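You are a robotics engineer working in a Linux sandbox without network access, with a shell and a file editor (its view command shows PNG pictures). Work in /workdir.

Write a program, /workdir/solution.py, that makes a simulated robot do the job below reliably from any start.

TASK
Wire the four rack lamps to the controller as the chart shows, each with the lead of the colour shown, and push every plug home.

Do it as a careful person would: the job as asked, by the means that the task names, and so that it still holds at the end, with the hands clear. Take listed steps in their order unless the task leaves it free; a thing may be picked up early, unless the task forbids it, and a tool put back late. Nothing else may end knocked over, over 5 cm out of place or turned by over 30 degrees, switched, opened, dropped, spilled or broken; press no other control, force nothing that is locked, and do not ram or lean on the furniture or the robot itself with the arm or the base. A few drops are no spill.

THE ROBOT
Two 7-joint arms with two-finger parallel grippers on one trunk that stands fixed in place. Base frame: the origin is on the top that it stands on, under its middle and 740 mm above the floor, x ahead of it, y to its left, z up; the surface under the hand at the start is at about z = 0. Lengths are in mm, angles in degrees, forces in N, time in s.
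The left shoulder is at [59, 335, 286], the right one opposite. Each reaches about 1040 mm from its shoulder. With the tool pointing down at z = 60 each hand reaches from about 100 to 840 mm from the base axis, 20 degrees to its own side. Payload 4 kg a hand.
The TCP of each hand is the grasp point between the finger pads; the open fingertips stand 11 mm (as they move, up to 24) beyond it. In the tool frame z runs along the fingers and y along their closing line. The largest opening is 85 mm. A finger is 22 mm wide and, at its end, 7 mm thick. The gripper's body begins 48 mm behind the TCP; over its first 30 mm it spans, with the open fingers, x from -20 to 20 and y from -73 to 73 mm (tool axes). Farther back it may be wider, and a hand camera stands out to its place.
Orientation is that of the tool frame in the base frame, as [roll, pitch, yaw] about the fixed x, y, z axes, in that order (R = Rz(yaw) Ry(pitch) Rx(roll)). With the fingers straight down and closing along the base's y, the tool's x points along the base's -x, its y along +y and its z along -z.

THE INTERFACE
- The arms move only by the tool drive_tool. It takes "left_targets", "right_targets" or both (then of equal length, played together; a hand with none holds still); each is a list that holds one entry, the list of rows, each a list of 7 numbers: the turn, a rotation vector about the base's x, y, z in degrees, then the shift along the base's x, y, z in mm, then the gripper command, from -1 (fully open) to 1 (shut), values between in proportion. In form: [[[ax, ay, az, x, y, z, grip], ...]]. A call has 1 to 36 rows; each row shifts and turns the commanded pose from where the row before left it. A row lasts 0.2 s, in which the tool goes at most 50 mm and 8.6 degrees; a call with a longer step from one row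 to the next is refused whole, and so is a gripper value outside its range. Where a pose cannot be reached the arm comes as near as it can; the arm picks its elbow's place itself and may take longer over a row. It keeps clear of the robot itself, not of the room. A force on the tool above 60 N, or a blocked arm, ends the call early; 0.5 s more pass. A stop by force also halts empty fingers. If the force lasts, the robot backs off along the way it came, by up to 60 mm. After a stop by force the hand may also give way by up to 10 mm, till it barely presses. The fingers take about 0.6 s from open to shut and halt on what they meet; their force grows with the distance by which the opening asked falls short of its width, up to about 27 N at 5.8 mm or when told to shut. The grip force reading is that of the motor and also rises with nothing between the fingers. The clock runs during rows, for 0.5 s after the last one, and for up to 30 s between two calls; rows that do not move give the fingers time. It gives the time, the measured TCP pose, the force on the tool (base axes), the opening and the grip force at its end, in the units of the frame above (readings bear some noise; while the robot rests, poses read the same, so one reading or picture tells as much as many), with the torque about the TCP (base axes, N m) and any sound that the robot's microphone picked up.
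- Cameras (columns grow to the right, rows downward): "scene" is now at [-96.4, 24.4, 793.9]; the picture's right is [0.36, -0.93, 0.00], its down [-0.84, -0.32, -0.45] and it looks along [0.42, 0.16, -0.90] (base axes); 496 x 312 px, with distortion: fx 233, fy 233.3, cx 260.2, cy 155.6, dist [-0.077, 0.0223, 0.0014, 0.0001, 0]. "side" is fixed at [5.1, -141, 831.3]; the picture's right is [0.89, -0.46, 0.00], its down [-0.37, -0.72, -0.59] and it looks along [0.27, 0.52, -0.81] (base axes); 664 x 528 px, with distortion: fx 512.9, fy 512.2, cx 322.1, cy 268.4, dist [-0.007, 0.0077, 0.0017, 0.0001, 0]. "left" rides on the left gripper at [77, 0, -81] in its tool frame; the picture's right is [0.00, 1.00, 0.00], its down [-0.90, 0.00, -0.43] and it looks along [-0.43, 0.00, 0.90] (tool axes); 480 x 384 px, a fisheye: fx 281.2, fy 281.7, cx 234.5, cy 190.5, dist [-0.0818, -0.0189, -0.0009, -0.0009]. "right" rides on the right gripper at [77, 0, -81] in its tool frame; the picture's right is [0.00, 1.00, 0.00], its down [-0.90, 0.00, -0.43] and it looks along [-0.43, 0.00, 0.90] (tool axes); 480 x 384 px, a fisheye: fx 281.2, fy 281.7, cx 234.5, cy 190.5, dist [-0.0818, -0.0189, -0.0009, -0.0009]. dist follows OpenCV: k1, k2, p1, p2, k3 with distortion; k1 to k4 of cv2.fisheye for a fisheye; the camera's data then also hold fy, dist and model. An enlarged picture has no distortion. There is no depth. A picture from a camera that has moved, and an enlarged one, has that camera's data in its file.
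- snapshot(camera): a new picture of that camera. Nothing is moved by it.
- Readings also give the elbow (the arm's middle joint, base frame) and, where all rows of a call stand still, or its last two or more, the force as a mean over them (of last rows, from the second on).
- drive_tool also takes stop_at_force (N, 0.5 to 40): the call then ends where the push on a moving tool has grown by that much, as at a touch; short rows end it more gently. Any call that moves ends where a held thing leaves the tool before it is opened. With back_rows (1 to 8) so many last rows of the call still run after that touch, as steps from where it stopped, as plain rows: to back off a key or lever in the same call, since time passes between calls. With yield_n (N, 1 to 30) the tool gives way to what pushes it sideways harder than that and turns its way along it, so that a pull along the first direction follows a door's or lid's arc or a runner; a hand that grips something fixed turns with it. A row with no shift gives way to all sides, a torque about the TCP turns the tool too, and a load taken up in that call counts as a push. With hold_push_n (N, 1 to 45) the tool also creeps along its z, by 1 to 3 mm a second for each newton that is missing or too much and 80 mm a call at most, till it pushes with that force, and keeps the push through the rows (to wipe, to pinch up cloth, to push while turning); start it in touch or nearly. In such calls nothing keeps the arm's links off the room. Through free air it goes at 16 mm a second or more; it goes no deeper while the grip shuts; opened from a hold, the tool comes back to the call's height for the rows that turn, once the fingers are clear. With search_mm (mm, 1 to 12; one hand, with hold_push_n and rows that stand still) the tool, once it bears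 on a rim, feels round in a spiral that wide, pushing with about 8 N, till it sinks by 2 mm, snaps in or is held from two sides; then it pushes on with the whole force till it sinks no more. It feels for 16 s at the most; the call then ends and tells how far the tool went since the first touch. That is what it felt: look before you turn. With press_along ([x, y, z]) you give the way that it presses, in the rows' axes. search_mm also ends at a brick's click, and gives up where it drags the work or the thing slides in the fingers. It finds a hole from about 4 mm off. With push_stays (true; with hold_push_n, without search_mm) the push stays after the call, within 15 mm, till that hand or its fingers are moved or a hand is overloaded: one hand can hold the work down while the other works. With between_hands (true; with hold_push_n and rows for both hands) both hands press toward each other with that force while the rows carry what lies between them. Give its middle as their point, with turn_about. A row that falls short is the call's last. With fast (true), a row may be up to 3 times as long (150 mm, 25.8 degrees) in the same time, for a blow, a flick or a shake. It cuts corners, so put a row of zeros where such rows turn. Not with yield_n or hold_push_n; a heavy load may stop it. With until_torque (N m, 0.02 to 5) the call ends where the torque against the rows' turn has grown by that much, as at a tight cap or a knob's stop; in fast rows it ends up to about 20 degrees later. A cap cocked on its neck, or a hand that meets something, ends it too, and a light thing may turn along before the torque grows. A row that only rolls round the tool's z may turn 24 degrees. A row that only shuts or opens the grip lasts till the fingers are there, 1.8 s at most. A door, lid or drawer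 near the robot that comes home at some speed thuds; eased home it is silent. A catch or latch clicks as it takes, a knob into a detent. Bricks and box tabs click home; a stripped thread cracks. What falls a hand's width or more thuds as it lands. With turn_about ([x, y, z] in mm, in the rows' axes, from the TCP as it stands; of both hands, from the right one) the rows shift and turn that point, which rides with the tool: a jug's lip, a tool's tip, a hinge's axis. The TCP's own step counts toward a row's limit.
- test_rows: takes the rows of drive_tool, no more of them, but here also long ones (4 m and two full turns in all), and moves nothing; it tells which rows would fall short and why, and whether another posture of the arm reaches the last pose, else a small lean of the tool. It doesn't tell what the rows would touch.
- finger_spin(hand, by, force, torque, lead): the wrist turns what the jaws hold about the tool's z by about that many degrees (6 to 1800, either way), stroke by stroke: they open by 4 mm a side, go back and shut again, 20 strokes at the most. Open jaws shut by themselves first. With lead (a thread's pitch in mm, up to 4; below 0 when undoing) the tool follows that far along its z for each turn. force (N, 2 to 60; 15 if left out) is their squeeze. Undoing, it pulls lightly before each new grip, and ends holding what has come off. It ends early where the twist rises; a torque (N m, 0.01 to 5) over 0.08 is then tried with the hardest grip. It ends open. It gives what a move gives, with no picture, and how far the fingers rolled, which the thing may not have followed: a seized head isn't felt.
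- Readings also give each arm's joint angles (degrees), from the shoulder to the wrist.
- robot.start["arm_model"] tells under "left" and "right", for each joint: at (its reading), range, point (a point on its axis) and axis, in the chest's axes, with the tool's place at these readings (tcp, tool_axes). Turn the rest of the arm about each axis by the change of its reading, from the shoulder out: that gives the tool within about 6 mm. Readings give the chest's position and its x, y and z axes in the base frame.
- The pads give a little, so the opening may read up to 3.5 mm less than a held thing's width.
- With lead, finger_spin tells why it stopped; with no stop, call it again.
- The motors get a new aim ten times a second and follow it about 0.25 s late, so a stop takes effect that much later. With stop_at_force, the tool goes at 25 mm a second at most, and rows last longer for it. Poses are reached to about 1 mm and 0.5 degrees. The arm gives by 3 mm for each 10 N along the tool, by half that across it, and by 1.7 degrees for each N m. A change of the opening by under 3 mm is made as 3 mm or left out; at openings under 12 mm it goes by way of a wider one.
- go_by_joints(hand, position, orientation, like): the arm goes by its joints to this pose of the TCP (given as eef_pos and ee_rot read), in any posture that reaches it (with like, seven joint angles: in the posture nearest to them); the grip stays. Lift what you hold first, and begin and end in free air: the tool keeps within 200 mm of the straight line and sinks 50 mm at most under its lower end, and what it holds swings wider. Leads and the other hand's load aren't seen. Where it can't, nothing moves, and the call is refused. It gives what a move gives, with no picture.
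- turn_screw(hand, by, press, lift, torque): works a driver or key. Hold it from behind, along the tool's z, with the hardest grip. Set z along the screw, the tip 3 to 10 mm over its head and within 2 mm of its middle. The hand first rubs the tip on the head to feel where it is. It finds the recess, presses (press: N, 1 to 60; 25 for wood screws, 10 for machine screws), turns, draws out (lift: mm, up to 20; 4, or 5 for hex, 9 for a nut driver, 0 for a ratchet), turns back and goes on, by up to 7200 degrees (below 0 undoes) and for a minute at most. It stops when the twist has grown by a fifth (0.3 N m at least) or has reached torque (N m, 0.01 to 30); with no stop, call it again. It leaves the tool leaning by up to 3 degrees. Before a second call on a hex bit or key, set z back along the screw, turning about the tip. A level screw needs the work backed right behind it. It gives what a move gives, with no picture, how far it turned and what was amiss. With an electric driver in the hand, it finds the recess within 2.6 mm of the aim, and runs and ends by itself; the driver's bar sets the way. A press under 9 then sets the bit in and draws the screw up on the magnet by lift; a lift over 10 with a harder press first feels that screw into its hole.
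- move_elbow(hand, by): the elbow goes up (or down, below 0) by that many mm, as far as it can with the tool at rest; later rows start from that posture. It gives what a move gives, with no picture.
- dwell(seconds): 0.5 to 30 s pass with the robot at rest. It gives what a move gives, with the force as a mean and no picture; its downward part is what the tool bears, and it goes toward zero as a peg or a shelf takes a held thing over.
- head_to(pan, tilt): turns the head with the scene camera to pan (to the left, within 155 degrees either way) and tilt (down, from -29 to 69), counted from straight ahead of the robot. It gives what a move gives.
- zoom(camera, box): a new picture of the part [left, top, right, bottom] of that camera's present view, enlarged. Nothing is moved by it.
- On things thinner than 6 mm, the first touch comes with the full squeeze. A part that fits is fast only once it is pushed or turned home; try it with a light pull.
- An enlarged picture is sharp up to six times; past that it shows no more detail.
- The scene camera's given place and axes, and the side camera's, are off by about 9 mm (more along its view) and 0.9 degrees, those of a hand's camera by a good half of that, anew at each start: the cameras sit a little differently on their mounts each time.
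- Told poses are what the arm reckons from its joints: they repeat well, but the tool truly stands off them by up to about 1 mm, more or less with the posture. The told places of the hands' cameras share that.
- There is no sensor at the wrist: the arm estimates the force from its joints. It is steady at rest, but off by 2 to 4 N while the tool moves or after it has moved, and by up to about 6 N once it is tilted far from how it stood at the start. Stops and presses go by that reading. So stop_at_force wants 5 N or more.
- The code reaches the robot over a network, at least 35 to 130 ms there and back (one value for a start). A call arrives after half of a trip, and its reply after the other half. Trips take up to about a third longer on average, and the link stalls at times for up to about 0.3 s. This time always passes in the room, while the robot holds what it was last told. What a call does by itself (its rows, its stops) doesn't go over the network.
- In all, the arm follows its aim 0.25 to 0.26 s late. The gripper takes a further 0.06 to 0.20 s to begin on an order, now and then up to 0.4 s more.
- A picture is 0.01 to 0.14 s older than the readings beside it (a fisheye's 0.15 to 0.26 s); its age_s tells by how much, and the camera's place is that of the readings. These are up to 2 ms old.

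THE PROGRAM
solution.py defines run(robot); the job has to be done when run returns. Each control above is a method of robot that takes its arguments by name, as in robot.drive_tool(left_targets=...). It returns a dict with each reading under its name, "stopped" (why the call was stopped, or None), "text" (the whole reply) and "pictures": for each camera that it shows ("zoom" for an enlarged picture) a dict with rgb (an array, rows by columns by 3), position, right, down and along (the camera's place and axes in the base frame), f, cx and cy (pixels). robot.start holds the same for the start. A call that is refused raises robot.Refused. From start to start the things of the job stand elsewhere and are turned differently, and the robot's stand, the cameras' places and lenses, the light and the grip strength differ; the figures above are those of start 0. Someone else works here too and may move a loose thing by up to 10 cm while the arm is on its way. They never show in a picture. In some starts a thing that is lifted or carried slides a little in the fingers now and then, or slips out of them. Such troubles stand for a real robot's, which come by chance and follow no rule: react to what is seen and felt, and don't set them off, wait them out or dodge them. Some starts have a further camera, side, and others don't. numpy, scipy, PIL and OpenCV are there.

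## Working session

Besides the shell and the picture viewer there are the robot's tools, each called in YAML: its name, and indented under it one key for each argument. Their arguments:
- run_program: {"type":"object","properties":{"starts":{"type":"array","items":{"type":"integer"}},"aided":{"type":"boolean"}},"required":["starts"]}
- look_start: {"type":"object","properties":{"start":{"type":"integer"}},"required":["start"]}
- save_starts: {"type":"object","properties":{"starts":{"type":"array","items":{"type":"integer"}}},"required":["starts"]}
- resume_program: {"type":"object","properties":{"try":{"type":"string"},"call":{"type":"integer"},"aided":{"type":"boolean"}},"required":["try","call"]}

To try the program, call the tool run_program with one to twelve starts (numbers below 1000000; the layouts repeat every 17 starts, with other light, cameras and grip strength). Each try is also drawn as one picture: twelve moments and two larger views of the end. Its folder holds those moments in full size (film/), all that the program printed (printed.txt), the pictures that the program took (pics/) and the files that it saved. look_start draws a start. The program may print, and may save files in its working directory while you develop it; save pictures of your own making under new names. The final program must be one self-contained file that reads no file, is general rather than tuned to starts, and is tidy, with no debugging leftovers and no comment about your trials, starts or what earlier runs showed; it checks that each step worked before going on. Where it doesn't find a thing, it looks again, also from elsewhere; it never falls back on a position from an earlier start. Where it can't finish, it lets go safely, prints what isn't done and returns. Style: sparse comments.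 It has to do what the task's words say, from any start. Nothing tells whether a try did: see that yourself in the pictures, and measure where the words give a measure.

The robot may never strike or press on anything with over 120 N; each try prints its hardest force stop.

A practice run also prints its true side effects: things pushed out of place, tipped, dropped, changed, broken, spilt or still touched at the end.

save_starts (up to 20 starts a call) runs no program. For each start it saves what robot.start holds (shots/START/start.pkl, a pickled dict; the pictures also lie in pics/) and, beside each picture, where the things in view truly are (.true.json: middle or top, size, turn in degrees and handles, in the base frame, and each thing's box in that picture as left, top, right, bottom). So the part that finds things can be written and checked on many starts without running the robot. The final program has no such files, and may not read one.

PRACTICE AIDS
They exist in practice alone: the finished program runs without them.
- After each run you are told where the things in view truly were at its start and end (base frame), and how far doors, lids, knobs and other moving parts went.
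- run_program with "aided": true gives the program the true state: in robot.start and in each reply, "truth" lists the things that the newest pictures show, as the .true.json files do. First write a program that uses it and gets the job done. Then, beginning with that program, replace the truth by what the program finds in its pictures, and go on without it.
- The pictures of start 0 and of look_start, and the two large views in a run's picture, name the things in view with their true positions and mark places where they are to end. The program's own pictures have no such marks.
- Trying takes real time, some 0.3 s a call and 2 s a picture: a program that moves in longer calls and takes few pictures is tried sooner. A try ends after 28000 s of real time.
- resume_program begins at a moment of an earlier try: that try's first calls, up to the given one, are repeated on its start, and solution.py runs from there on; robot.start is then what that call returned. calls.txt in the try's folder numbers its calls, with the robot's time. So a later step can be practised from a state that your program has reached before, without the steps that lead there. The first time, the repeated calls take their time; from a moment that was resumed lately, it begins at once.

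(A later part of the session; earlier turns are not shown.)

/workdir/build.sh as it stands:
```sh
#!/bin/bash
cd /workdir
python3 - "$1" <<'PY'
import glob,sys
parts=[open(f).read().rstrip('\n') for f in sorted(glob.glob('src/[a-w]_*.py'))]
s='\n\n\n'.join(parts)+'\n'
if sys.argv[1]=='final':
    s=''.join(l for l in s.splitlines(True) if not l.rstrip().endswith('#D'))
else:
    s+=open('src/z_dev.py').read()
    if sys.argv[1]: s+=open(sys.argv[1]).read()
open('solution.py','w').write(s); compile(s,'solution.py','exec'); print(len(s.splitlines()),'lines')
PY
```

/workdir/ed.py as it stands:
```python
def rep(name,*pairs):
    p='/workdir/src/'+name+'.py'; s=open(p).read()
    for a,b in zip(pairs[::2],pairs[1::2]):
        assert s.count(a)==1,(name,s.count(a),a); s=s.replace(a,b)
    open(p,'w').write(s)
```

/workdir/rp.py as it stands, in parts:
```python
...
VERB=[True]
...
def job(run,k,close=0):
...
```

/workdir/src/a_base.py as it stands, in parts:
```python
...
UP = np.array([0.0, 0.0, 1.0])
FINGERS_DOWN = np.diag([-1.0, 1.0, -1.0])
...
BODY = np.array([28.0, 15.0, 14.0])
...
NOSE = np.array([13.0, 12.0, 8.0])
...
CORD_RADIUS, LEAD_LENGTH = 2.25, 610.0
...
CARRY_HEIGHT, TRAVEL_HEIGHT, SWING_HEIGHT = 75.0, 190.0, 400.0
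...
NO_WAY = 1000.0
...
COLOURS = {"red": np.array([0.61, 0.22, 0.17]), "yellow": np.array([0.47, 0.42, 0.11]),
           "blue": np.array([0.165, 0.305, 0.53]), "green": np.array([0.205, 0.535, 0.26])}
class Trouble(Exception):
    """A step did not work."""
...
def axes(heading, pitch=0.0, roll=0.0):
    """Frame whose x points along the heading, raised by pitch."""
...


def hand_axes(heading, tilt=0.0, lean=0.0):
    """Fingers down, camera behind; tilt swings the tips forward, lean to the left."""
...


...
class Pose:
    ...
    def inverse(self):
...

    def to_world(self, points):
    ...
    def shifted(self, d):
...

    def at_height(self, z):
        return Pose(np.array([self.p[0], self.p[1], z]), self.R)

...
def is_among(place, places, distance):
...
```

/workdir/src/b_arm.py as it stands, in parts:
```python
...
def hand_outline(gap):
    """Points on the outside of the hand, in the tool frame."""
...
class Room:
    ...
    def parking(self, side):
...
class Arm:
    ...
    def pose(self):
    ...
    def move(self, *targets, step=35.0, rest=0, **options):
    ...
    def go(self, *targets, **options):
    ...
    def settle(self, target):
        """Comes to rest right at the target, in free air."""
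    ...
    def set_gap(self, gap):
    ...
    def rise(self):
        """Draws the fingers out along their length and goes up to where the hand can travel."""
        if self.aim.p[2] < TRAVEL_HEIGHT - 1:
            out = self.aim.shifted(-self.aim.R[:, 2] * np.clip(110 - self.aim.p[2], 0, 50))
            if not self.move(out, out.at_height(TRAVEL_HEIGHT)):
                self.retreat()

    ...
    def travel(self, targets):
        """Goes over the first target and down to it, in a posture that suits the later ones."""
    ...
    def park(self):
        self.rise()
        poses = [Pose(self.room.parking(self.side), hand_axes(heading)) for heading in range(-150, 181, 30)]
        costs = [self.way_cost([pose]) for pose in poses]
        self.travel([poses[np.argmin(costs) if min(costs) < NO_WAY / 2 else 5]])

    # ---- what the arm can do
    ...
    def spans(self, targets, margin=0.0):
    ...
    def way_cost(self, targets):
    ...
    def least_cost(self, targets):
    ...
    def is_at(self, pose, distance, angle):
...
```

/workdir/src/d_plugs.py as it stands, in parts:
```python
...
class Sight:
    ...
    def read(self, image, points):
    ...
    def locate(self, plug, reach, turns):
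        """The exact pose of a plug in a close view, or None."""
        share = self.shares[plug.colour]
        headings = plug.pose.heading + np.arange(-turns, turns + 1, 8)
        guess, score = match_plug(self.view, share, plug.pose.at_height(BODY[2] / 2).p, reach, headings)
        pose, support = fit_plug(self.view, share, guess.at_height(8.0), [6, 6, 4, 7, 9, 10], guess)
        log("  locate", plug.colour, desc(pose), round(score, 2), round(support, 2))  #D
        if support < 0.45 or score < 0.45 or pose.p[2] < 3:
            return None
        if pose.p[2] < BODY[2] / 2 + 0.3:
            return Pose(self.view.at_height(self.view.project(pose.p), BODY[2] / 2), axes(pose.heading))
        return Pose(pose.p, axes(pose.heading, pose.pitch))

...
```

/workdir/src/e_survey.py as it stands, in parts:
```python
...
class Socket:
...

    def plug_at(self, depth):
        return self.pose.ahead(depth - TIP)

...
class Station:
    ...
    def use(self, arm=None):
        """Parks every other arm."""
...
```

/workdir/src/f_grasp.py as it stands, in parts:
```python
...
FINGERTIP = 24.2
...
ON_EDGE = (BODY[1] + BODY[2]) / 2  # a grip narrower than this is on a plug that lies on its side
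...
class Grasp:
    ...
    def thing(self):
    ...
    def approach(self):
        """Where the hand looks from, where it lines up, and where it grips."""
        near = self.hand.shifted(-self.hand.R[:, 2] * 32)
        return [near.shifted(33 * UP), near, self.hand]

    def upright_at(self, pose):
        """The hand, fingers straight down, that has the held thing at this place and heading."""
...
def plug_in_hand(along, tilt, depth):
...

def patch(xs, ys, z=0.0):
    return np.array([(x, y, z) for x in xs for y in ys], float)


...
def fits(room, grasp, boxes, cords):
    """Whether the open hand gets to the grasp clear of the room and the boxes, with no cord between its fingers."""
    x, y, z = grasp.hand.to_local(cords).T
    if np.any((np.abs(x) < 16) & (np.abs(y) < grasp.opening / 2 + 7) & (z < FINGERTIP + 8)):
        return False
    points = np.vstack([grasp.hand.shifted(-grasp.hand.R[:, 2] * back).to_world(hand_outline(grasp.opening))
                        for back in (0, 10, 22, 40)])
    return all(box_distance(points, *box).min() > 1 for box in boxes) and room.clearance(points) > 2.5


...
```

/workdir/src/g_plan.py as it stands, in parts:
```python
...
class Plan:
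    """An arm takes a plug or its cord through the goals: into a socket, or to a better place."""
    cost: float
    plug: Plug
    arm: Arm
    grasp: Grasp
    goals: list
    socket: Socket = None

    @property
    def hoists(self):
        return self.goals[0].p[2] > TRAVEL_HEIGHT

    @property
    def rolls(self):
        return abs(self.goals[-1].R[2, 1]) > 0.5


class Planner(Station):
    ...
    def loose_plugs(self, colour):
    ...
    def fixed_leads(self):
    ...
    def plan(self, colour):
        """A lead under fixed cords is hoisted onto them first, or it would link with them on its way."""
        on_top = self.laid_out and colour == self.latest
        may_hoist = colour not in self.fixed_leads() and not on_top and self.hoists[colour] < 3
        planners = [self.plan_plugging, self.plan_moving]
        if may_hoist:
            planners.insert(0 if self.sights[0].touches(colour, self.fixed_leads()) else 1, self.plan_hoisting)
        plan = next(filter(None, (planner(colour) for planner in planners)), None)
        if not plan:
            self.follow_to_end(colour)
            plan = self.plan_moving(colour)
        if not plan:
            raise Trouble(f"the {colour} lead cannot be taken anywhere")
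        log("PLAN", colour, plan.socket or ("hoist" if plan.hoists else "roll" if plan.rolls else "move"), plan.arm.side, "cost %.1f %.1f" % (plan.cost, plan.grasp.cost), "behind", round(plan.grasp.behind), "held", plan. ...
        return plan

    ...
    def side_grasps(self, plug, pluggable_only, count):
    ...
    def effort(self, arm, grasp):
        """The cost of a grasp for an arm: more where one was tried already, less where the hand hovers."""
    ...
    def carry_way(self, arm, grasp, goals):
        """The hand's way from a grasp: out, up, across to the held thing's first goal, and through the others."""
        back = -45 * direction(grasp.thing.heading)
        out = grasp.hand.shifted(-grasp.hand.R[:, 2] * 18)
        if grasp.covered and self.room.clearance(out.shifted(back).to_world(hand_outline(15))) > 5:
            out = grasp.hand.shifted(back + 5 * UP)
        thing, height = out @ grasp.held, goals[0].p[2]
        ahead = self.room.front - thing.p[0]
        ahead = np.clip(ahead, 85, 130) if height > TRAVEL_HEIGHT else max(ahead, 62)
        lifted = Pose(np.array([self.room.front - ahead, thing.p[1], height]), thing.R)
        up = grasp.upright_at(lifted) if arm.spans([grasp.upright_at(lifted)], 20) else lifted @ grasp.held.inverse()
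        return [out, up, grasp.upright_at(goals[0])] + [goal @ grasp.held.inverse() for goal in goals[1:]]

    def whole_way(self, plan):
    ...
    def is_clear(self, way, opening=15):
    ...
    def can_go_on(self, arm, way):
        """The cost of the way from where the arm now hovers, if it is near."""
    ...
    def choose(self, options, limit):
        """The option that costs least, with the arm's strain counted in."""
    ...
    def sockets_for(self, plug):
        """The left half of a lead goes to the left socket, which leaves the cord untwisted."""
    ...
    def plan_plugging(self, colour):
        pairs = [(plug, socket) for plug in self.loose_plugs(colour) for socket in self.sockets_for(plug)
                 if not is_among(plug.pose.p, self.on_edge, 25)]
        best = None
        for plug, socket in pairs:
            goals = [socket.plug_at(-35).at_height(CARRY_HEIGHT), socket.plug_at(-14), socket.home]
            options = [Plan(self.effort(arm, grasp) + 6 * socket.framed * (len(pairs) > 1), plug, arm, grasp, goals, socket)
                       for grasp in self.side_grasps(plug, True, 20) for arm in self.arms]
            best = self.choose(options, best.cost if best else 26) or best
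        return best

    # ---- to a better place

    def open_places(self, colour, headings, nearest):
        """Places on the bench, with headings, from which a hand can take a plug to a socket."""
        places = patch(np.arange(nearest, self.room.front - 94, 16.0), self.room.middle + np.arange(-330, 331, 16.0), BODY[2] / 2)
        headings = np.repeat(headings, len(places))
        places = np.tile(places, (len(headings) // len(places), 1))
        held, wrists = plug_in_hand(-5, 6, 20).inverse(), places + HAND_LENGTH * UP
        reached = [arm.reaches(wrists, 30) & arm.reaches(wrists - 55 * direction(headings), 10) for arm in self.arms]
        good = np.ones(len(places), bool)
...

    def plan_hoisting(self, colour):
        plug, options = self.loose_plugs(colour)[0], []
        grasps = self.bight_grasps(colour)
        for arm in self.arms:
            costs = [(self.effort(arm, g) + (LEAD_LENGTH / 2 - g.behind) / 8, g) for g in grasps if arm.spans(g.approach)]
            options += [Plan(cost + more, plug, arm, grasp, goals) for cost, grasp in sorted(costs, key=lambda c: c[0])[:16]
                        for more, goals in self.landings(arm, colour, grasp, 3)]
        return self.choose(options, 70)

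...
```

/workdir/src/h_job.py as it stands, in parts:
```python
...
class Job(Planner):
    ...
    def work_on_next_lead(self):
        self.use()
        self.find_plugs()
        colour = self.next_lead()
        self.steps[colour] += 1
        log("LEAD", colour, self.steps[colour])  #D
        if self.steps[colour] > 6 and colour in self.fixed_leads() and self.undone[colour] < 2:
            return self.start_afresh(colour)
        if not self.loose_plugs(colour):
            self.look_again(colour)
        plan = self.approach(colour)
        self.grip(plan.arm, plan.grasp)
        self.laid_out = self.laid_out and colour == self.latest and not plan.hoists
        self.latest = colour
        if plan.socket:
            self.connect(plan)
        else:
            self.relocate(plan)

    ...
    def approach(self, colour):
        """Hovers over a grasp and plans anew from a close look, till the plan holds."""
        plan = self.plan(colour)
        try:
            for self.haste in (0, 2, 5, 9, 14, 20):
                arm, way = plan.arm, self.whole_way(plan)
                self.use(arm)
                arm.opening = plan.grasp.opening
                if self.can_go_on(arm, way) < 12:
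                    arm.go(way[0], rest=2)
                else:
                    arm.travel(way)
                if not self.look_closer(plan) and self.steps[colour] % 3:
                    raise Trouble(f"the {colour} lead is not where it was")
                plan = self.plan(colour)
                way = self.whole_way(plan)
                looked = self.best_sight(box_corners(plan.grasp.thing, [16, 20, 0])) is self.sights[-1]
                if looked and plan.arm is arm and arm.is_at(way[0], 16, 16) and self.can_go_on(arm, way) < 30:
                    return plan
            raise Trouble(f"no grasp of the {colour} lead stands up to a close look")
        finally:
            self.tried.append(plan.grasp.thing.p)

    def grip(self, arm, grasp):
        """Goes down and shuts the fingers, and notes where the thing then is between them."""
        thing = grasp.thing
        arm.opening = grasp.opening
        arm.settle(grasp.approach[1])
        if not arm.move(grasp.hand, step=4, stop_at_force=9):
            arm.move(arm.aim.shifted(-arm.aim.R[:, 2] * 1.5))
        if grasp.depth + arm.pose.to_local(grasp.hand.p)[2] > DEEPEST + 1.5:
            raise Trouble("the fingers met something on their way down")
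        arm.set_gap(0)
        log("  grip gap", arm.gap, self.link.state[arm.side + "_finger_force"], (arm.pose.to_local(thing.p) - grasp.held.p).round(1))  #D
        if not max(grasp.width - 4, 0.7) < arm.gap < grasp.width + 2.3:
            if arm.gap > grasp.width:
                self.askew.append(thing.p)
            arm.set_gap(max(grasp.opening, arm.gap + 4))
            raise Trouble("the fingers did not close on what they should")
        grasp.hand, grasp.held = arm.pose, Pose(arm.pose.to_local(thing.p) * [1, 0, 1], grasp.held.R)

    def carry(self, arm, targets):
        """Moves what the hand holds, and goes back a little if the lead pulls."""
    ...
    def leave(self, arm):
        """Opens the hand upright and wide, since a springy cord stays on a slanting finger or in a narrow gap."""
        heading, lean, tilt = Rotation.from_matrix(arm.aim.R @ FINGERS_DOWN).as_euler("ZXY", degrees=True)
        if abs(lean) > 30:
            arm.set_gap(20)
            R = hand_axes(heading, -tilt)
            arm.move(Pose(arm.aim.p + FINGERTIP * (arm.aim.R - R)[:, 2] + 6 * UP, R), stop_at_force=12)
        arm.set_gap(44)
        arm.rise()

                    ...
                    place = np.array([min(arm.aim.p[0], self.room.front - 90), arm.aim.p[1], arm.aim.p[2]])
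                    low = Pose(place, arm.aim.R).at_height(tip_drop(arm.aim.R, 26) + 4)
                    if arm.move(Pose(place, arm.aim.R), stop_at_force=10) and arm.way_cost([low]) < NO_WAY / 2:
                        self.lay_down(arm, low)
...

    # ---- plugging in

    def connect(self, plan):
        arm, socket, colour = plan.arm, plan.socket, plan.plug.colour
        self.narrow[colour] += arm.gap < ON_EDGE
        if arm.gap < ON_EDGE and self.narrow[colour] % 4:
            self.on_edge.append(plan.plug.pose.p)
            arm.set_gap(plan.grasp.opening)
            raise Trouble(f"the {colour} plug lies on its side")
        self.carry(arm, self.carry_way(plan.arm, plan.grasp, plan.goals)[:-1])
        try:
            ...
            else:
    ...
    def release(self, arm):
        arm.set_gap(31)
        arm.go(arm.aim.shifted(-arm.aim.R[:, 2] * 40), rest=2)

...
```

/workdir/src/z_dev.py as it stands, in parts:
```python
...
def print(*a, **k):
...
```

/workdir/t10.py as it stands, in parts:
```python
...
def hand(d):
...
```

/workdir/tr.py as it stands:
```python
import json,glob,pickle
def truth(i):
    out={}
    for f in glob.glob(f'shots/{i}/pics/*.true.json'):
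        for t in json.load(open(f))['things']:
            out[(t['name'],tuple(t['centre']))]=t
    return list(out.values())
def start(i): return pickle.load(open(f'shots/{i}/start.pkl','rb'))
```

```bash
cd /workdir && python3 - <<'E'
from ed import rep
rep('d_plugs','''        if support < 0.45 or score < 0.45 or pose.p[2] < 3:
''','''        if support < (0.45 if pose.p[2] > 3 else 0.8) or score < 0.45:
''')
rep('a_base','''    def at_height(self, z):
        return Pose(''','''    def drawn_back(self, distance):
        return self.shifted(-self.R[:, 2] * distance)

    def at_height(self, z):
        return Pose(''')
rep('b_arm','self.aim.shifted(-self.aim.R[:, 2] * np.clip(110 - self.aim.p[2], 0, 50))','self.aim.drawn_back(np.clip(110 - self.aim.p[2], 0, 50))',
'''        self.travel([poses[np.argmin(costs) if min(costs) < NO_WAY / 2 else 5]])
''','''        if min(costs) < 10:
            return self.go(poses[np.argmin(costs)], rest=2)
        self.travel([poses[np.argmin(costs) if min(costs) < NO_WAY / 2 else 5]])
''')
rep('f_grasp','self.hand.shifted(-self.hand.R[:, 2] * 32)','self.hand.drawn_back(32)',
'''    points = np.vstack([grasp.hand.shifted(-grasp.hand.R[:, 2] * back).to_world(hand_outline(grasp.opening))
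                        for back in (0, 10, 22, 40)])''','''    points = np.vstack([grasp.hand.drawn_back(back).to_world(hand_outline(grasp.opening)) for back in (0, 10, 22, 40)])''',
'''    @property
    def approach(self):''','''    @property
    def tilt(self):
        return np.degrees(np.arcsin(self.held.R[2, 0]))

    @property
    def approach(self):''')
rep('g_plan','''through the goals: into a socket, or to a better place."""''','''through the goals: into a socket, to a better place, or to the other hand."""''',
'''    socket: Socket = None
''','''    socket: Socket = None
    sequel: "Plan" = None
''','grasp.hand.shifted(-grasp.hand.R[:, 2] * 18)','grasp.hand.drawn_back(18)',
'planners = [self.plan_plugging, self.plan_moving]','planners = [self.plan_plugging, self.plan_handing, self.plan_moving]',
'self.fixed_leads()) else 1, self.plan_hoisting','self.fixed_leads()) else 2, self.plan_hoisting',
'''plan.socket or ("hoist" if''','''plan.socket or ("hand" if plan.sequel else "hoist" if''',
'''            goals = [socket.plug_at(-35).at_height(CARRY_HEIGHT), socket.plug_at(-14), socket.home]
            options = [Plan(self.effort(arm, grasp) + 6 * socket.framed * (len(pairs) > 1), plug, arm, grasp, goals, socket)
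''','''            options = [Plan(self.effort(arm, grasp) + 6 * socket.framed * (len(pairs) > 1), plug, arm, grasp, socket.way_in, socket)
''','''    # ---- to a better place
''','''    # ---- from hand to hand

    def meeting(self, arm, colour):
        """The plug's pose at a handover as an arm takes it; the two arms' poses are a quarter turn apart."""
        y = np.mean([s.pose.p[1] for s in self.sockets if s.colour == colour])
        return Pose(np.array([self.room.front - 100, np.clip(y, -60, 250), 150]), axes(0, 0, -45 if arm.side == "left" else 45))

    def taking_way(self, plan):
        parked = Pose(self.room.parking(plan.arm.side), FINGERS_DOWN)
        return [parked, plan.grasp.hand.drawn_back(120), *self.whole_way(plan)[1:]]

    def plan_handing(self, colour):
        """A plug that lies on its side is lifted by its nose, for the other hand to grip it the right way round."""
        options, held = [], plug_in_hand(-7, 20, 20)
        for plug in self.loose_plugs(colour):
            if not is_among(plug.pose.p, self.on_edge, 25):
                continue
            grasps = [g for g in self.side_grasps(plug, False, 300) if g.width < BODY[1] and g.tilt < 10 and not g.covered]
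            for socket, (giver, taker) in itertools.product(self.sockets_for(plug), itertools.permutations(self.arms)):
                taken = Grasp(self.meeting(taker, colour) @ held.inverse(), held, BODY[1], 36, 0.0)
                sequel = Plan(0.0, plug, taker, taken, socket.way_in, socket)
                strain = taker.least_cost(self.taking_way(sequel))
                goals = [Pose(taken.thing.p, np.eye(3)), self.meeting(giver, colour)]
                options += [Plan(self.effort(giver, g) + strain, plug, giver, g, goals, None, sequel) for g in grasps if strain < 20]
        return self.choose(options, 45)

    # ---- to a better place
''','''            costs = [(self.effort(arm, g) + (LEAD_LENGTH / 2 - g.behind) / 8, g) for g in grasps if arm.spans(g.approach)]
''','''            costs = [(self.effort(arm, g) + (LEAD_LENGTH / 2 - g.behind) / 8 + 8 * (abs(g.tilt) < 10), g)
                     for g in grasps if arm.spans(g.approach)]
''','''    def plan_hoisting(self, colour):
''','''    def plan_hoisting(self, colour):
        """A hanging cord creeps out from between level fingertips, so a tilted pinch is preferred."""
''')
rep('e_survey','''    def plug_at(self, depth):''','''    @property
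    def way_in(self):
        return [self.plug_at(-35).at_height(CARRY_HEIGHT), self.plug_at(-14), self.home]

    def plug_at(self, depth):''')
rep('h_job','''        if plan.socket:
            self.connect(plan)
''','''        if plan.sequel:
            self.hand_over(plan)
            self.connect(plan.sequel)
        elif plan.socket:
            self.make_sure_flat(plan)
            self.connect(plan)
''','''                arm, way = plan.arm, self.whole_way(plan)
                self.use(arm)
''','''                arm, way = plan.arm, self.whole_way(plan)
                if plan.sequel:
                    self.stand_by(plan.sequel)
                self.use(arm)
''','''                if looked and plan.arm is arm and arm.is_at(way[0], 16, 16) and self.can_go_on(arm, way) < 30:
''','''                ready = not plan.sequel or self.stands_by(plan.sequel)
                if looked and ready and plan.arm is arm and arm.is_at(way[0], 16, 16) and self.can_go_on(arm, way) < 30:
''','arm.move(arm.aim.shifted(-arm.aim.R[:, 2] * 1.5))','arm.move(arm.aim.drawn_back(1.5))',
'arm.go(arm.aim.shifted(-arm.aim.R[:, 2] * 40), rest=2)','arm.go(arm.aim.drawn_back(40), rest=2)',
'max(grasp.width - 4, 0.7)','max(grasp.width - 5.5, 0.7)',
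'''    # ---- plugging in

    def connect(self, plan):
        arm, socket, colour = plan.arm, plan.socket, plan.plug.colour
        self.narrow[colour] += arm.gap < ON_EDGE
        if arm.gap < ON_EDGE and self.narrow[colour] % 4:
            self.on_edge.append(plan.plug.pose.p)
            arm.set_gap(plan.grasp.opening)
            raise Trouble(f"the {colour} plug lies on its side")
''','''    # ---- handing over

    def stands_by(self, plan):
        return plan.arm not in self.working and plan.arm.way_cost(self.taking_way(plan)) < 25

    def stand_by(self, plan):
        """Parks the arm that is to take over, in a posture from which it can go straight on."""
        if not self.stands_by(plan):
            self.use(plan.arm)
            plan.arm.travel(self.taking_way(plan))
            self.working = []

    def hand_over(self, plan):
        giver, taker, grasp = plan.arm, plan.sequel.arm, plan.sequel.grasp
        if giver.gap > NOSE[1:].mean():
            self.on_edge = []
            giver.set_gap(plan.grasp.opening)
            raise Trouble(f"the {plan.plug.colour} plug lies flat after all")
        *way, end = self.carry_way(giver, plan.grasp, plan.goals)
        self.carry(giver, way)
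        giver.settle(end)
        self.working, taker.opening = [giver, taker], grasp.opening
        try:
            taker.go(grasp.hand.drawn_back(120))
            self.grip(taker, grasp)
        except Trouble:
            self.stand_back(taker, giver)
            raise
        self.stand_back(giver, taker)

    def stand_back(self, empty, holding):
        """Ends a handover: one hand lets go and is parked, the other comes upright."""
        empty.set_gap(36)
        empty.move(empty.aim.drawn_back(120))
        self.use(holding)
        holding.go(upright(holding.aim))

    # ---- plugging in

    def make_sure_flat(self, plan):
        """Goes by the width of the grip; as that may deceive, every fourth narrow grip is tried all the same."""
        arm, colour = plan.arm, plan.plug.colour
        self.narrow[colour] += arm.gap < ON_EDGE
        if arm.gap < ON_EDGE and self.narrow[colour] % 4:
            self.on_edge.append(plan.plug.pose.p)
            arm.set_gap(plan.grasp.opening)
            raise Trouble(f"the {colour} plug lies on its side")

    def connect(self, plan):
        arm, socket, colour = plan.arm, plan.socket, plan.plug.colour
''','''        self.stand_back(giver, taker)
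''','''        self.stand_back(giver, taker)
        grasp.hand = taker.aim
''','''        heading, lean, tilt = Rotation.from_matrix(arm.aim.R @ FINGERS_DOWN).as_euler("ZXY", degrees=True)
        if abs(lean) > 30:
            arm.set_gap(20)
            R = hand_axes(heading, -tilt)
            arm.move(Pose(arm.aim.p + FINGERTIP * (arm.aim.R - R)[:, 2] + 6 * UP, R), stop_at_force=12)
''','''        if abs(arm.aim.R[2, 1]) > 0.5:
            arm.set_gap(20)
            arm.move(upright(arm.aim).shifted(6 * UP), stop_at_force=12)
''')
rep('f_grasp','''def patch(xs''','''def upright(hand):
    """The hand rolled about its fingertips till the fingers close on a level line."""
    heading, _, dip = Rotation.from_matrix(hand.R @ FINGERS_DOWN).as_euler("ZXY", degrees=True)
    return Pose(hand.drawn_back(-FINGERTIP).p, hand_axes(heading, -dip)).drawn_back(FINGERTIP)


def patch(xs''')
E
./build.sh; cat lib.py | head -20
cat > t41.py <<'E'
from rp import *
VERB[0]=False
for run in ('016_start15','016_start3','016_start11','018_start17'):
    J=job(run,0); print(run,J.room.middle)
    for c in COLOURS:
        out=[]
        for s in [s for s in J.sockets if s.colour==c]:
            for taker in J.arms:
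                held=plug_in_hand(-7,20,20); g=Grasp(J.meeting(taker,c)@held.inverse(),held,15,36,0.); p=Plan(0,None,taker,g,s.way_in,s)
                w=J.taking_way(p); out.append('%s %s %.0f%s'%(str(s)[:6],taker.side[0],taker.least_cost(w),'' if J.is_clear(w) else '!'))
        for giver in J.arms:
            for t in (6,-5,-20):
                w=[Pose(J.meeting(giver,c).p,np.eye(3))@plug_in_hand(27,t,20).inverse(),J.meeting(giver,c)@plug_in_hand(27,t,20).inverse()]; w.append(w[-1].drawn_back(120))
                out.append('G%s%d %.0f%s'%(giver.side[0],t,giver.least_cost(w),'' if J.is_clear(w) else '!'))
        print('  ',c,round(g.thing.p[1]),' | '.join(out))
a=(J.meeting(J.arms[0],c)@plug_in_hand(27,6,20).inverse()).to_world(hand_outline(8))
for b in (0,10,30): print(KDTree(a).query((J.meeting(J.arms[1],c)@held.inverse()).drawn_back(b).to_world(hand_outline(36)))[0].min())
E
python3 t41.py
```

```text
2203 lines
import glob,sys
exec(''.join(open(f).read() for f in sorted(glob.glob('/workdir/src/[a-w]_*.py'))))
from dv import *
def draw(view,pose,col=(255,0,255),img=None,k=2):
    im=cv2.resize(view.rgb,None,fx=k,fy=k,interpolation=cv2.INTER_CUBIC) if img is None else img
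    pts,_,_=outline(view,pose)
    for u in (view.project(pose.to_world(pts))+.5)*k-.5: cv2.circle(im,tuple(np.round(u*16).astype(int)),16,col,-1,cv2.LINE_AA,4)
    N=plug_parts()['nose']
    for u in (view.project(pose.to_world(N))+.5)*k-.5: cv2.circle(im,tuple(np.round(u*16).astype(int)),32,(0,255,255),-1,cv2.LINE_AA,4)
    return im
def desc(p): return np.r_[p.p,Rotation.from_matrix(p.R).as_euler('ZYX',degrees=True)].round(2)
016_start15 5.0
   red 143 lamp 2 l 1000 | lamp 2 r 1000 | port 1 l 1000 | port 1 r 1000 | Gl6 4 | Gl-5 2 | Gl-20 1 | Gr6 1 | Gr-5 2 | Gr-20 1
   yellow -60 port 2 l 1000 | port 2 r 1000 | lamp 3 l 1000 | lamp 3 r 1000 | Gl6 8 | Gl-5 4 | Gl-20 0 | Gr6 6 | Gr-5 2 | Gr-20 1
   blue 158 lamp 1 l 1000 | lamp 1 r 1000 | port 3 l 1000 | port 3 r 1000 | Gl6 4 | Gl-5 1 | Gl-20 1 | Gr6 1 | Gr-5 2 | Gr-20 1
   green -60 port 4 l 1000 | port 4 r 1000 | lamp 4 l 1000 | lamp 4 r 1000 | Gl6 8 | Gl-5 4 | Gl-20 0 | Gr6 6 | Gr-5 2 | Gr-20 1
016_start3 54.5
   red 193 lamp 2 l 1000 | lamp 2 r 1000 | port 1 l 1000 | port 1 r 1000 | Gl6 4 | Gl-5 1 | Gl-20 1 | Gr6 1 | Gr-5 1 | Gr-20 1
   yellow -36 port 2 l 1000 | port 2 r 1000 | lamp 3 l 1000 | lamp 3 r 1000 | Gl6 4 | Gl-5 4 | Gl-20 1 | Gr6 6 | Gr-5 2 | Gr-20 1
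   blue 207 lamp 1 l 1000 | lamp 1 r 1000 | port 3 l 1000 | port 3 r 1000 | Gl6 4 | Gl-5 1 | Gl-20 1 | Gr6 1 | Gr-5 1 | Gr-20 1
   green -60 port 4 l 1000 | port 4 r 1000 | lamp 4 l 1000 | lamp 4 r 1000 | Gl6 2 | Gl-5 3 | Gl-20 0 | Gr6 6 | Gr-5 2 | Gr-20 1
016_start11 105.6
   red 244 lamp 2 l 1000 | lamp 2 r 1000 | port 1 l 1000 | port 1 r 1000 | Gl6 3 | Gl-5 1 | Gl-20 2 | Gr6 2 | Gr-5 2 | Gr-20 6
   yellow 15 port 2 l 1000 | port 2 r 1000 | lamp 3 l 1000 | lamp 3 r 1000 | Gl6 5 | Gl-5 3 | Gl-20 1 | Gr6 2 | Gr-5 3 | Gr-20 1
   blue 250 lamp 1 l 1000 | lamp 1 r 1000 | port 3 l 1000 | port 3 r 1000 | Gl6 4 | Gl-5 1 | Gl-20 2 | Gr6 2 | Gr-5 2 | Gr-20 1000
   green -60 port 4 l 1000 | port 4 r 1000 | lamp 4 l 1000 | lamp 4 r 1000 | Gl6 2 | Gl-5 2 | Gl-20 0 | Gr6 6 | Gr-5 2 | Gr-20 1
018_start17 305.1
   red 250 lamp 2 l 1000 | lamp 2 r 1000 | port 1 l 1000 | port 1 r 1000 | Gl6 4 | Gl-5 1 | Gl-20 2 | Gr6 2 | Gr-5 2 | Gr-20 1000
   yellow 215 port 2 l 1000 | port 2 r 1000 | lamp 3 l 1000 | lamp 3 r 1000 | Gl6 4 | Gl-5 1 | Gl-20 1 | Gr6 1 | Gr-5 1 | Gr-20 2
   blue 250 lamp 1 l 1000 | lamp 1 r 1000 | port 3 l 1000 | port 3 r 1000 | Gl6 4 | Gl-5 1 | Gl-20 2 | Gr6 2 | Gr-5 2 | Gr-20 1000
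   green 104 port 4 l 1000 | port 4 r 1000 | lamp 4 l 1000 | lamp 4 r 1000 | Gl6 3 | Gl-5 2 | Gl-20 1 | Gr6 2 | Gr-5 2 | Gr-20 1
7.608264764165527
13.172472214535885
16.82410989864715
```

```bash
cd /workdir && sed -i 's/self.room.front - 100, np.clip(y, -60, 250), 150/self.room.front - 65, np.clip(y, -60, 230), 230/; s/plug_in_hand(-7, 20, 20)/plug_in_hand(-7, 16, 20)/' src/g_plan.py && sed -i 's/plug_in_hand(-7,20,20)/plug_in_hand(-7,16,20)/' t41.py && python3 t41.py
```

```text
016_start15 5.0
   red 143 lamp 2 l 1000 | lamp 2 r 9 | port 1 l 1000 | port 1 r 9 | Gl6 2 | Gl-5 1 | Gl-20 2 | Gr6 1 | Gr-5 1 | Gr-20 2
   yellow -60 port 2 l 10 | port 2 r 10 | lamp 3 l 1000 | lamp 3 r 1000 | Gl6 5 | Gl-5 1 | Gl-20 0 | Gr6 3 | Gr-5 1 | Gr-20 1
   blue 158 lamp 1 l 1000 | lamp 1 r 1000 | port 3 l 1000 | port 3 r 9 | Gl6 2 | Gl-5 1 | Gl-20 3 | Gr6 1 | Gr-5 1 | Gr-20 2
   green -60 port 4 l 1000 | port 4 r 10 | lamp 4 l 1000 | lamp 4 r 1000 | Gl6 5 | Gl-5 1 | Gl-20 0 | Gr6 3 | Gr-5 1 | Gr-20 1
016_start3 54.5
   red 193 lamp 2 l 1000 | lamp 2 r 9 | port 1 l 4 | port 1 r 9 | Gl6 3 | Gl-5 2 | Gl-20 4 | Gr6 1 | Gr-5 1 | Gr-20 10
   yellow -36 port 2 l 7 | port 2 r 10 | lamp 3 l 10 | lamp 3 r 11 | Gl6 3 | Gl-5 1 | Gl-20 0 | Gr6 3 | Gr-5 1 | Gr-20 1
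   blue 207 lamp 1 l 1000 | lamp 1 r 1000 | port 3 l 6 | port 3 r 7 | Gl6 3 | Gl-5 3 | Gl-20 4 | Gr6 1 | Gr-5 2 | Gr-20 1000
   green -60 port 4 l 10 | port 4 r 10 | lamp 4 l 10 | lamp 4 r 1000 | Gl6 2 | Gl-5 1 | Gl-20 0 | Gr6 3 | Gr-5 1 | Gr-20 1
016_start11 105.6
   red 230 lamp 2 l 1000 | lamp 2 r 1000 | port 1 l 5 | port 1 r 6 | Gl6 4 | Gl-5 4 | Gl-20 5 | Gr6 2 | Gr-5 5 | Gr-20 1000
   yellow 15 port 2 l 10 | port 2 r 10 | lamp 3 l 10 | lamp 3 r 5 | Gl6 3 | Gl-5 1 | Gl-20 1 | Gr6 2 | Gr-5 1 | Gr-20 0
   blue 230 lamp 1 l 12 | lamp 1 r 1000 | port 3 l 5 | port 3 r 7 | Gl6 4 | Gl-5 4 | Gl-20 5 | Gr6 2 | Gr-5 5 | Gr-20 1000
   green -60 port 4 l 8 | port 4 r 10 | lamp 4 l 8 | lamp 4 r 1000 | Gl6 2 | Gl-5 1 | Gl-20 0 | Gr6 3 | Gr-5 1 | Gr-20 1
018_start17 305.1
   red 230 lamp 2 l 5 | lamp 2 r 1000 | port 1 l 1000 | port 1 r 1000 | Gl6 3 | Gl-5 4 | Gl-20 3 | Gr6 2 | Gr-5 5 | Gr-20 1000
   yellow 215 port 2 l 1000 | port 2 r 1000 | lamp 3 l 2 | lamp 3 r 7 | Gl6 3 | Gl-5 3 | Gl-20 3 | Gr6 1 | Gr-5 3 | Gr-20 1000
   blue 230 lamp 1 l 3 | lamp 1 r 1000 | port 3 l 1000 | port 3 r 6 | Gl6 3 | Gl-5 4 | Gl-20 3 | Gr6 2 | Gr-5 5 | Gr-20 1000
   green 104 port 4 l 1000 | port 4 r 8 | lamp 4 l 1000 | lamp 4 r 8 | Gl6 2 | Gl-5 1 | Gl-20 2 | Gr6 1 | Gr-5 1 | Gr-20 1
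4.9536135209791405
11.492413044034494
15.02917033726815
```

```bash
cd /workdir && python3 - <<'E'
from ed import rep
s=open('src/g_plan.py').read()
a=s.index('    def plan_handing('); b=s.index('    # ---- to a better place')
s=s[:a]+'''    def plan_handing(self, colour):
        """A plug that lies on its side is lifted by its nose, for the other hand to grip it the right way round."""
        options = []
        for plug in (p for p in self.loose_plugs(colour) if is_among(p.pose.p, self.on_edge, 25)):
            noses = [g for g in self.side_grasps(plug, False, 300) if g.width < BODY[1] and not g.covered]
            choices = itertools.product(self.sockets_for(plug), itertools.permutations(self.arms), (12, 3, -4))
            for socket, (giver, taker), tilt in choices:
                held, meeting = plug_in_hand(-7, tilt, 21), self.meeting(giver, colour)
                grasps = [g for g in noses if g.tilt < tilt - 15 and giver.spans(g.approach)]
                taken = Grasp(self.meeting(taker, colour) @ held.inverse(), held, BODY[1], 36, 0.0)
                sequel = Plan(0.0, plug, taker, taken, socket.way_in, socket)
                strain = taker.least_cost(self.taking_way(sequel)) if grasps else NO_WAY
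                goals = [Pose(meeting.p - [35, 0, 130], np.eye(3)), meeting]
                options += [Plan(self.effort(giver, g) + strain, plug, giver, g, goals, None, sequel) for g in grasps if strain < 18]
        return self.choose(options, 50)

'''+s[b:]
open('src/g_plan.py','w').write(s)
rep('h_job','''        giver.settle(end)
''','''        giver.go(end, step=8.0, stop_at_force=13)
        giver.settle(end)
''')
E
cat > t41.py <<'E'
from rp import *
VERB[0]=False
for run in ('016_start15','016_start3','016_start11','018_start17'):
    J=job(run,0); print(run,J.room.middle)
    for c in COLOURS:
        out=[]
        for s in [s for s in J.sockets if s.colour==c]:
            for taker in J.arms:
                o=[]
                for t in (12,3,-4):
                    held=plug_in_hand(-7,t,21); g=Grasp(J.meeting(taker,c)@held.inverse(),held,15,36,0.); p=Plan(0,None,taker,g,s.way_in,s)
                    w=J.taking_way(p); o.append('%.0f%s'%(min(99,taker.least_cost(w)),'' if J.is_clear(w) else '!'))
                out.append('%s %s %s'%(str(s)[:6],taker.side[0],','.join(o)))
        for giver in J.arms:
            for t in (-5,-20):
                m=J.meeting(giver,c); h=plug_in_hand(27,t,20); G=Grasp(m,h,12,31,0)
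                w=[G.upright_at(Pose(m.p-[35,0,130],np.eye(3))),m@h.inverse()]; w.append(w[-1].drawn_back(120))
                out.append('G%s%d %.0f%s'%(giver.side[0],t,giver.least_cost(w),'' if J.is_clear(w) else '!'))
        print('  ',c,round(g.thing.p[1]),' | '.join(out))
for tg,tt in ((-5,12),(-20,-4),(-20,3),(-20,12)):
    a=(J.meeting(J.arms[0],c)@plug_in_hand(27,tg,20).inverse()).to_world(hand_outline(8))
    print(tg,tt,[KDTree(a).query((J.meeting(J.arms[1],c)@plug_in_hand(-7,tt,21).inverse()).drawn_back(b).to_world(hand_outline(36)))[0].min().round() for b in (0,10,30)])
E
python3 t41.py
```

```text
016_start15 5.0
   red 143 lamp 2 l 4,2,2 | lamp 2 r 6,5,5 | port 1 l 4,4,4! | port 1 r 6,5,5! | Gl-5 1 | Gl-20 3 | Gr-5 1 | Gr-20 1
   yellow -60 port 2 l 5,5,5! | port 2 r 7,5,5! | lamp 3 l 99,6,6 | lamp 3 r 5,4,4 | Gl-5 2 | Gl-20 2 | Gr-5 1 | Gr-20 1
   blue 158 lamp 1 l 11,2,2 | lamp 1 r 99,99,99 | port 3 l 6,5,5! | port 3 r 6,5,5! | Gl-5 1 | Gl-20 3 | Gr-5 1 | Gr-20 1
   green -60 port 4 l 99,5,5! | port 4 r 5,4,4! | lamp 4 l 99,99,99 | lamp 4 r 9,4,4 | Gl-5 2 | Gl-20 2 | Gr-5 1 | Gr-20 1
016_start3 54.5
   red 193 lamp 2 l 6,2,2 | lamp 2 r 5,5,6 | port 1 l 4,2,3! | port 1 r 5,5,5! | Gl-5 1 | Gl-20 4 | Gr-5 1 | Gr-20 1
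   yellow -36 port 2 l 5,5,5! | port 2 r 8,5,5! | lamp 3 l 7,6,6 | lamp 3 r 4,4,4 | Gl-5 2 | Gl-20 2 | Gr-5 1 | Gr-20 1
   blue 207 lamp 1 l 6,2,2 | lamp 1 r 99,99,99 | port 3 l 5,4,4! | port 3 r 5,5,5! | Gl-5 1 | Gl-20 5 | Gr-5 1 | Gr-20 1
   green -60 port 4 l 7,5,5! | port 4 r 5,4,4! | lamp 4 l 7,6,99 | lamp 4 r 6,4,4 | Gl-5 2 | Gl-20 2 | Gr-5 1 | Gr-20 1
016_start11 105.6
   red 230 lamp 2 l 6,1,2 | lamp 2 r 10,99,99 | port 1 l 2,2,3! | port 1 r 5,5,5! | Gl-5 2 | Gl-20 5 | Gr-5 1 | Gr-20 1
   yellow 15 port 2 l 4,4,4! | port 2 r 8,5,5! | lamp 3 l 8,5,5 | lamp 3 r 5,4,5 | Gl-5 1 | Gl-20 1 | Gr-5 2 | Gr-20 2
   blue 230 lamp 1 l 4,2,3 | lamp 1 r 99,99,99 | port 3 l 4,3,3! | port 3 r 5,5,5! | Gl-5 2 | Gl-20 5 | Gr-5 1 | Gr-20 1
   green -60 port 4 l 5,5,5! | port 4 r 7,5,5! | lamp 4 l 7,5,5 | lamp 4 r 5,4,4 | Gl-5 2 | Gl-20 2 | Gr-5 1 | Gr-20 1
018_start17 305.1
   red 230 lamp 2 l 2,2,2 | lamp 2 r 99,99,99 | port 1 l 6,2,2! | port 1 r 99,99,99! | Gl-5 2 | Gl-20 3 | Gr-5 1 | Gr-20 1
   yellow 215 port 2 l 6,2,2! | port 2 r 99,99,99! | lamp 3 l 2,2,2 | lamp 3 r 5,5,5 | Gl-5 1 | Gl-20 3 | Gr-5 1 | Gr-20 1
   blue 230 lamp 1 l 2,2,2 | lamp 1 r 99,99,99 | port 3 l 5,2,2! | port 3 r 5,5,99! | Gl-5 2 | Gl-20 3 | Gr-5 1 | Gr-20 1
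   green 104 port 4 l 3,2,2! | port 4 r 5,5,5! | lamp 4 l 6,2,2 | lamp 4 r 5,5,5 | Gl-5 1 | Gl-20 2 | Gr-5 1 | Gr-20 2
-5 12 [np.float64(13.0), np.float64(17.0), np.float64(21.0)]
-20 -4 [np.float64(12.0), np.float64(17.0), np.float64(18.0)]
-20 3 [np.float64(18.0), np.float64(17.0), np.float64(22.0)]
-20 12 [np.float64(20.0), np.float64(19.0), np.float64(26.0)]
```

```bash
cd /workdir && sed -i 's/(12, 3, -4))/(12, 4))/' src/g_plan.py && cat x8.py; for r in 018_start28 018_start22 018_start32; do grep -n -B5 -E "^PLUGS" runs/$r/log.txt | grep -E "#[0-9]+ (dr|go)" | awk '{print $2}' | tr '\n' ' '; echo; grep ^LEAD runs/$r/log.txt | awk '{printf "%s%s ",substr($2,1,1),$3}'; echo; done; head -5 runs/018_start28/calls.txt
```

```text
def quick(robot):
    J=Job(robot); J.find_row()
    yc=min((5,55,105,305),key=lambda v:abs(v-J.room.middle))
    for b,dy in zip(J.boxes,(330,205,0,-205,-330)): b.pose=Pose(np.array([421.,yc+dy,45.]),np.eye(3))
    for s,c in zip(J.sockets,'blue red red yellow blue green yellow green'.split()): s.colour=c
    J.fill_room(0.); J.use(); J.calibrate_head()
    for a in J.arms: J.bench[a.side]=J.bench['head']
    return J

def save(name,rgb): cv2.imwrite(name+'.png',rgb[...,::-1])

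def hoist(J,colour,alpha,lam,tag):
    J.use(); J.find_plugs(); top=J.sights[0]; save(tag+'_a',top.view.rgb)
    opts=[]
    for p in [p for p in J.plugs if p.colour==colour]:
        fr=top.follow_cord(colour,Pose(p.pose.ahead(-TAIL).p,axes(p.pose.heading)),330)
        for k,f in enumerate(fr):
            b=TAIL+k*CORD_STEP
            if b<255 or k%2: continue
            f,seen=top.centre_on_cord(colour,f,3.)
            if seen<.45: continue
            clutter=(top.read(top.leads,swept(f,6.5,20))>.3).mean()
            for back,tilt in itertools.product((0,180),(0,15,30)):
                R=hand_axes(f.heading+back,tilt); hand=Pose(f.p-R[:,2]*(tip_drop(R,6)-f.p[2])/-R[2,2],R)
                g=Grasp(hand,hand.inverse()@f,4.5,20,abs(b-305)/15+tilt/10+100*clutter,b)
                if fits(J.room,g,J.obstacles(f.p)): opts.append((g,p))
    opts.sort(key=lambda o:o[0].cost); plans=[]
    for g,p in opts[:12]:
        f=g.hand@g.held; long=max(g.behind,610-g.behind); H=long+45
        for arm in J.arms:
            if not arm.spans(g.approach): continue
            for dx,dy,dh in itertools.product((0,-30,30),(0,-50,50),(0,-20,20,-40,40)):
                T=p.pose.p*[1,1,0]+[dx,dy,0]; T[0]=min(T[0],330); d=direction(p.pose.heading+dh); E=T-d*295
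                if not 150<E[0]<340: continue
                hs=[p.pose.heading+dh+s*alpha+k for s in (1,-1) for k in (0,180)]
                h=min(hs,key=lambda h:abs(wrap(h-f.heading)))
                Rup=hand_axes(h-heading_of(FINGERS_DOWN@g.held.R[:,0])); Rl=turn(np.cross(d,UP)*lam)@Rup
                P0=g.hand.p.copy(); P0[0]=min(P0[0],330); P0[2]=H
                way=[g.hand.shifted(18*UP),g.hand.at_height(120),Pose(P0,g.upright_at(f).R),Pose(T+20*d+H*UP,Rl),Pose(T-70*d+(H-70)*UP,Rl),Pose(T-190*d+170*UP,Rl),Pose(E+(45 if lam==0 else 60)*UP,Rl)]
                if arm.spans(way) and J.is_clear(way): plans.append((g.cost+abs(dx)/30+abs(dy)/50+abs(dh)/20+abs(wrap(h-f.heading))/60,arm,g,way))
    plans.sort(key=lambda o:o[0])
    for c,arm,g,way in plans[:40]:
        if arm.least_cost(g.approach+way)<25: break
    else: return log('NO PLAN',tag,len(opts),len(plans))
    log('HOIST',tag,arm.side,g.behind,[desc(w).round() for w in way])
    J.use(arm); arm.opening=20; arm.travel(g.approach+way); J.grip(arm,g)
    arm.go(*way[:3],step=20); arm.go(way[3],step=25,rest=5)
    save(tag+'_b',J.head.look(box_corners(Pose(way[3].p*[1,1,.5],np.eye(3)),[80,120,190])).rgb)
    arm.go(way[4],step=15,rest=1)
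    save(tag+'_c',J.head.look(box_corners(Pose(way[3].p*[1,1,.2],np.eye(3)),[80,120,70])).rgb)
    arm.go(*way[5:],step=20,rest=1); log(' gap',arm.gap); arm.set_gap(24); arm.rise(); J.use(); J.find_plugs(); save(tag+'_d',J.sights[0].view.rgb)
    P=[p.pose.p for p in J.plugs if p.colour==colour]
    if P: save(tag+'_e',J.head.look(np.vstack([box_corners(Pose(p,np.eye(3)),[40,40,0]) for p in P])).rgb)

def run(robot):
    J=quick(robot)
    for k,(colour,alpha,lam) in enumerate((('blue',90,0),('green',30,0),('red',90,60),('yellow',90,0))):
        try: hoist(J,colour,alpha,lam,f'h{k}')
        except Trouble as t: log('TROUBLE',t); J.let_go()
#81 #110 #141 #169 #188 #215 #242 #258 #267 #279 #291 #307 #320 #328 #347 #365 #378 #391 #418 #478 
r1 r1 b1 b1 y1 y2 y1 g1 g2 g3 g4 g5 g6 g7 g8 g9 g10 g11 g12 g13 g14 
#83 #112 #131 #160 #189 #202 #222 #250 #281 #304 #320 #335 #344 #352 #368 #376 #384 #406 #422 #453 #470 
r1 r1 b1 b2 b1 y1 y2 y3 y1 g1 g2 g3 g4 g5 g6 g7 g8 g9 g10 g11 g1 g2 
#79 #108 #128 #159 #188 #208 #237 #268 #287 #302 #315 #333 #349 #381 
r1 r1 b1 b2 b1 g1 g2 g1 y1 y2 y3 y4 y5 y6 y1 
1 4.0 s drive_tool
2 18.6 s go_by_joints
3 20.0 s drive_tool
4 20.1 s zoom
5 22.2 s drive_tool
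```

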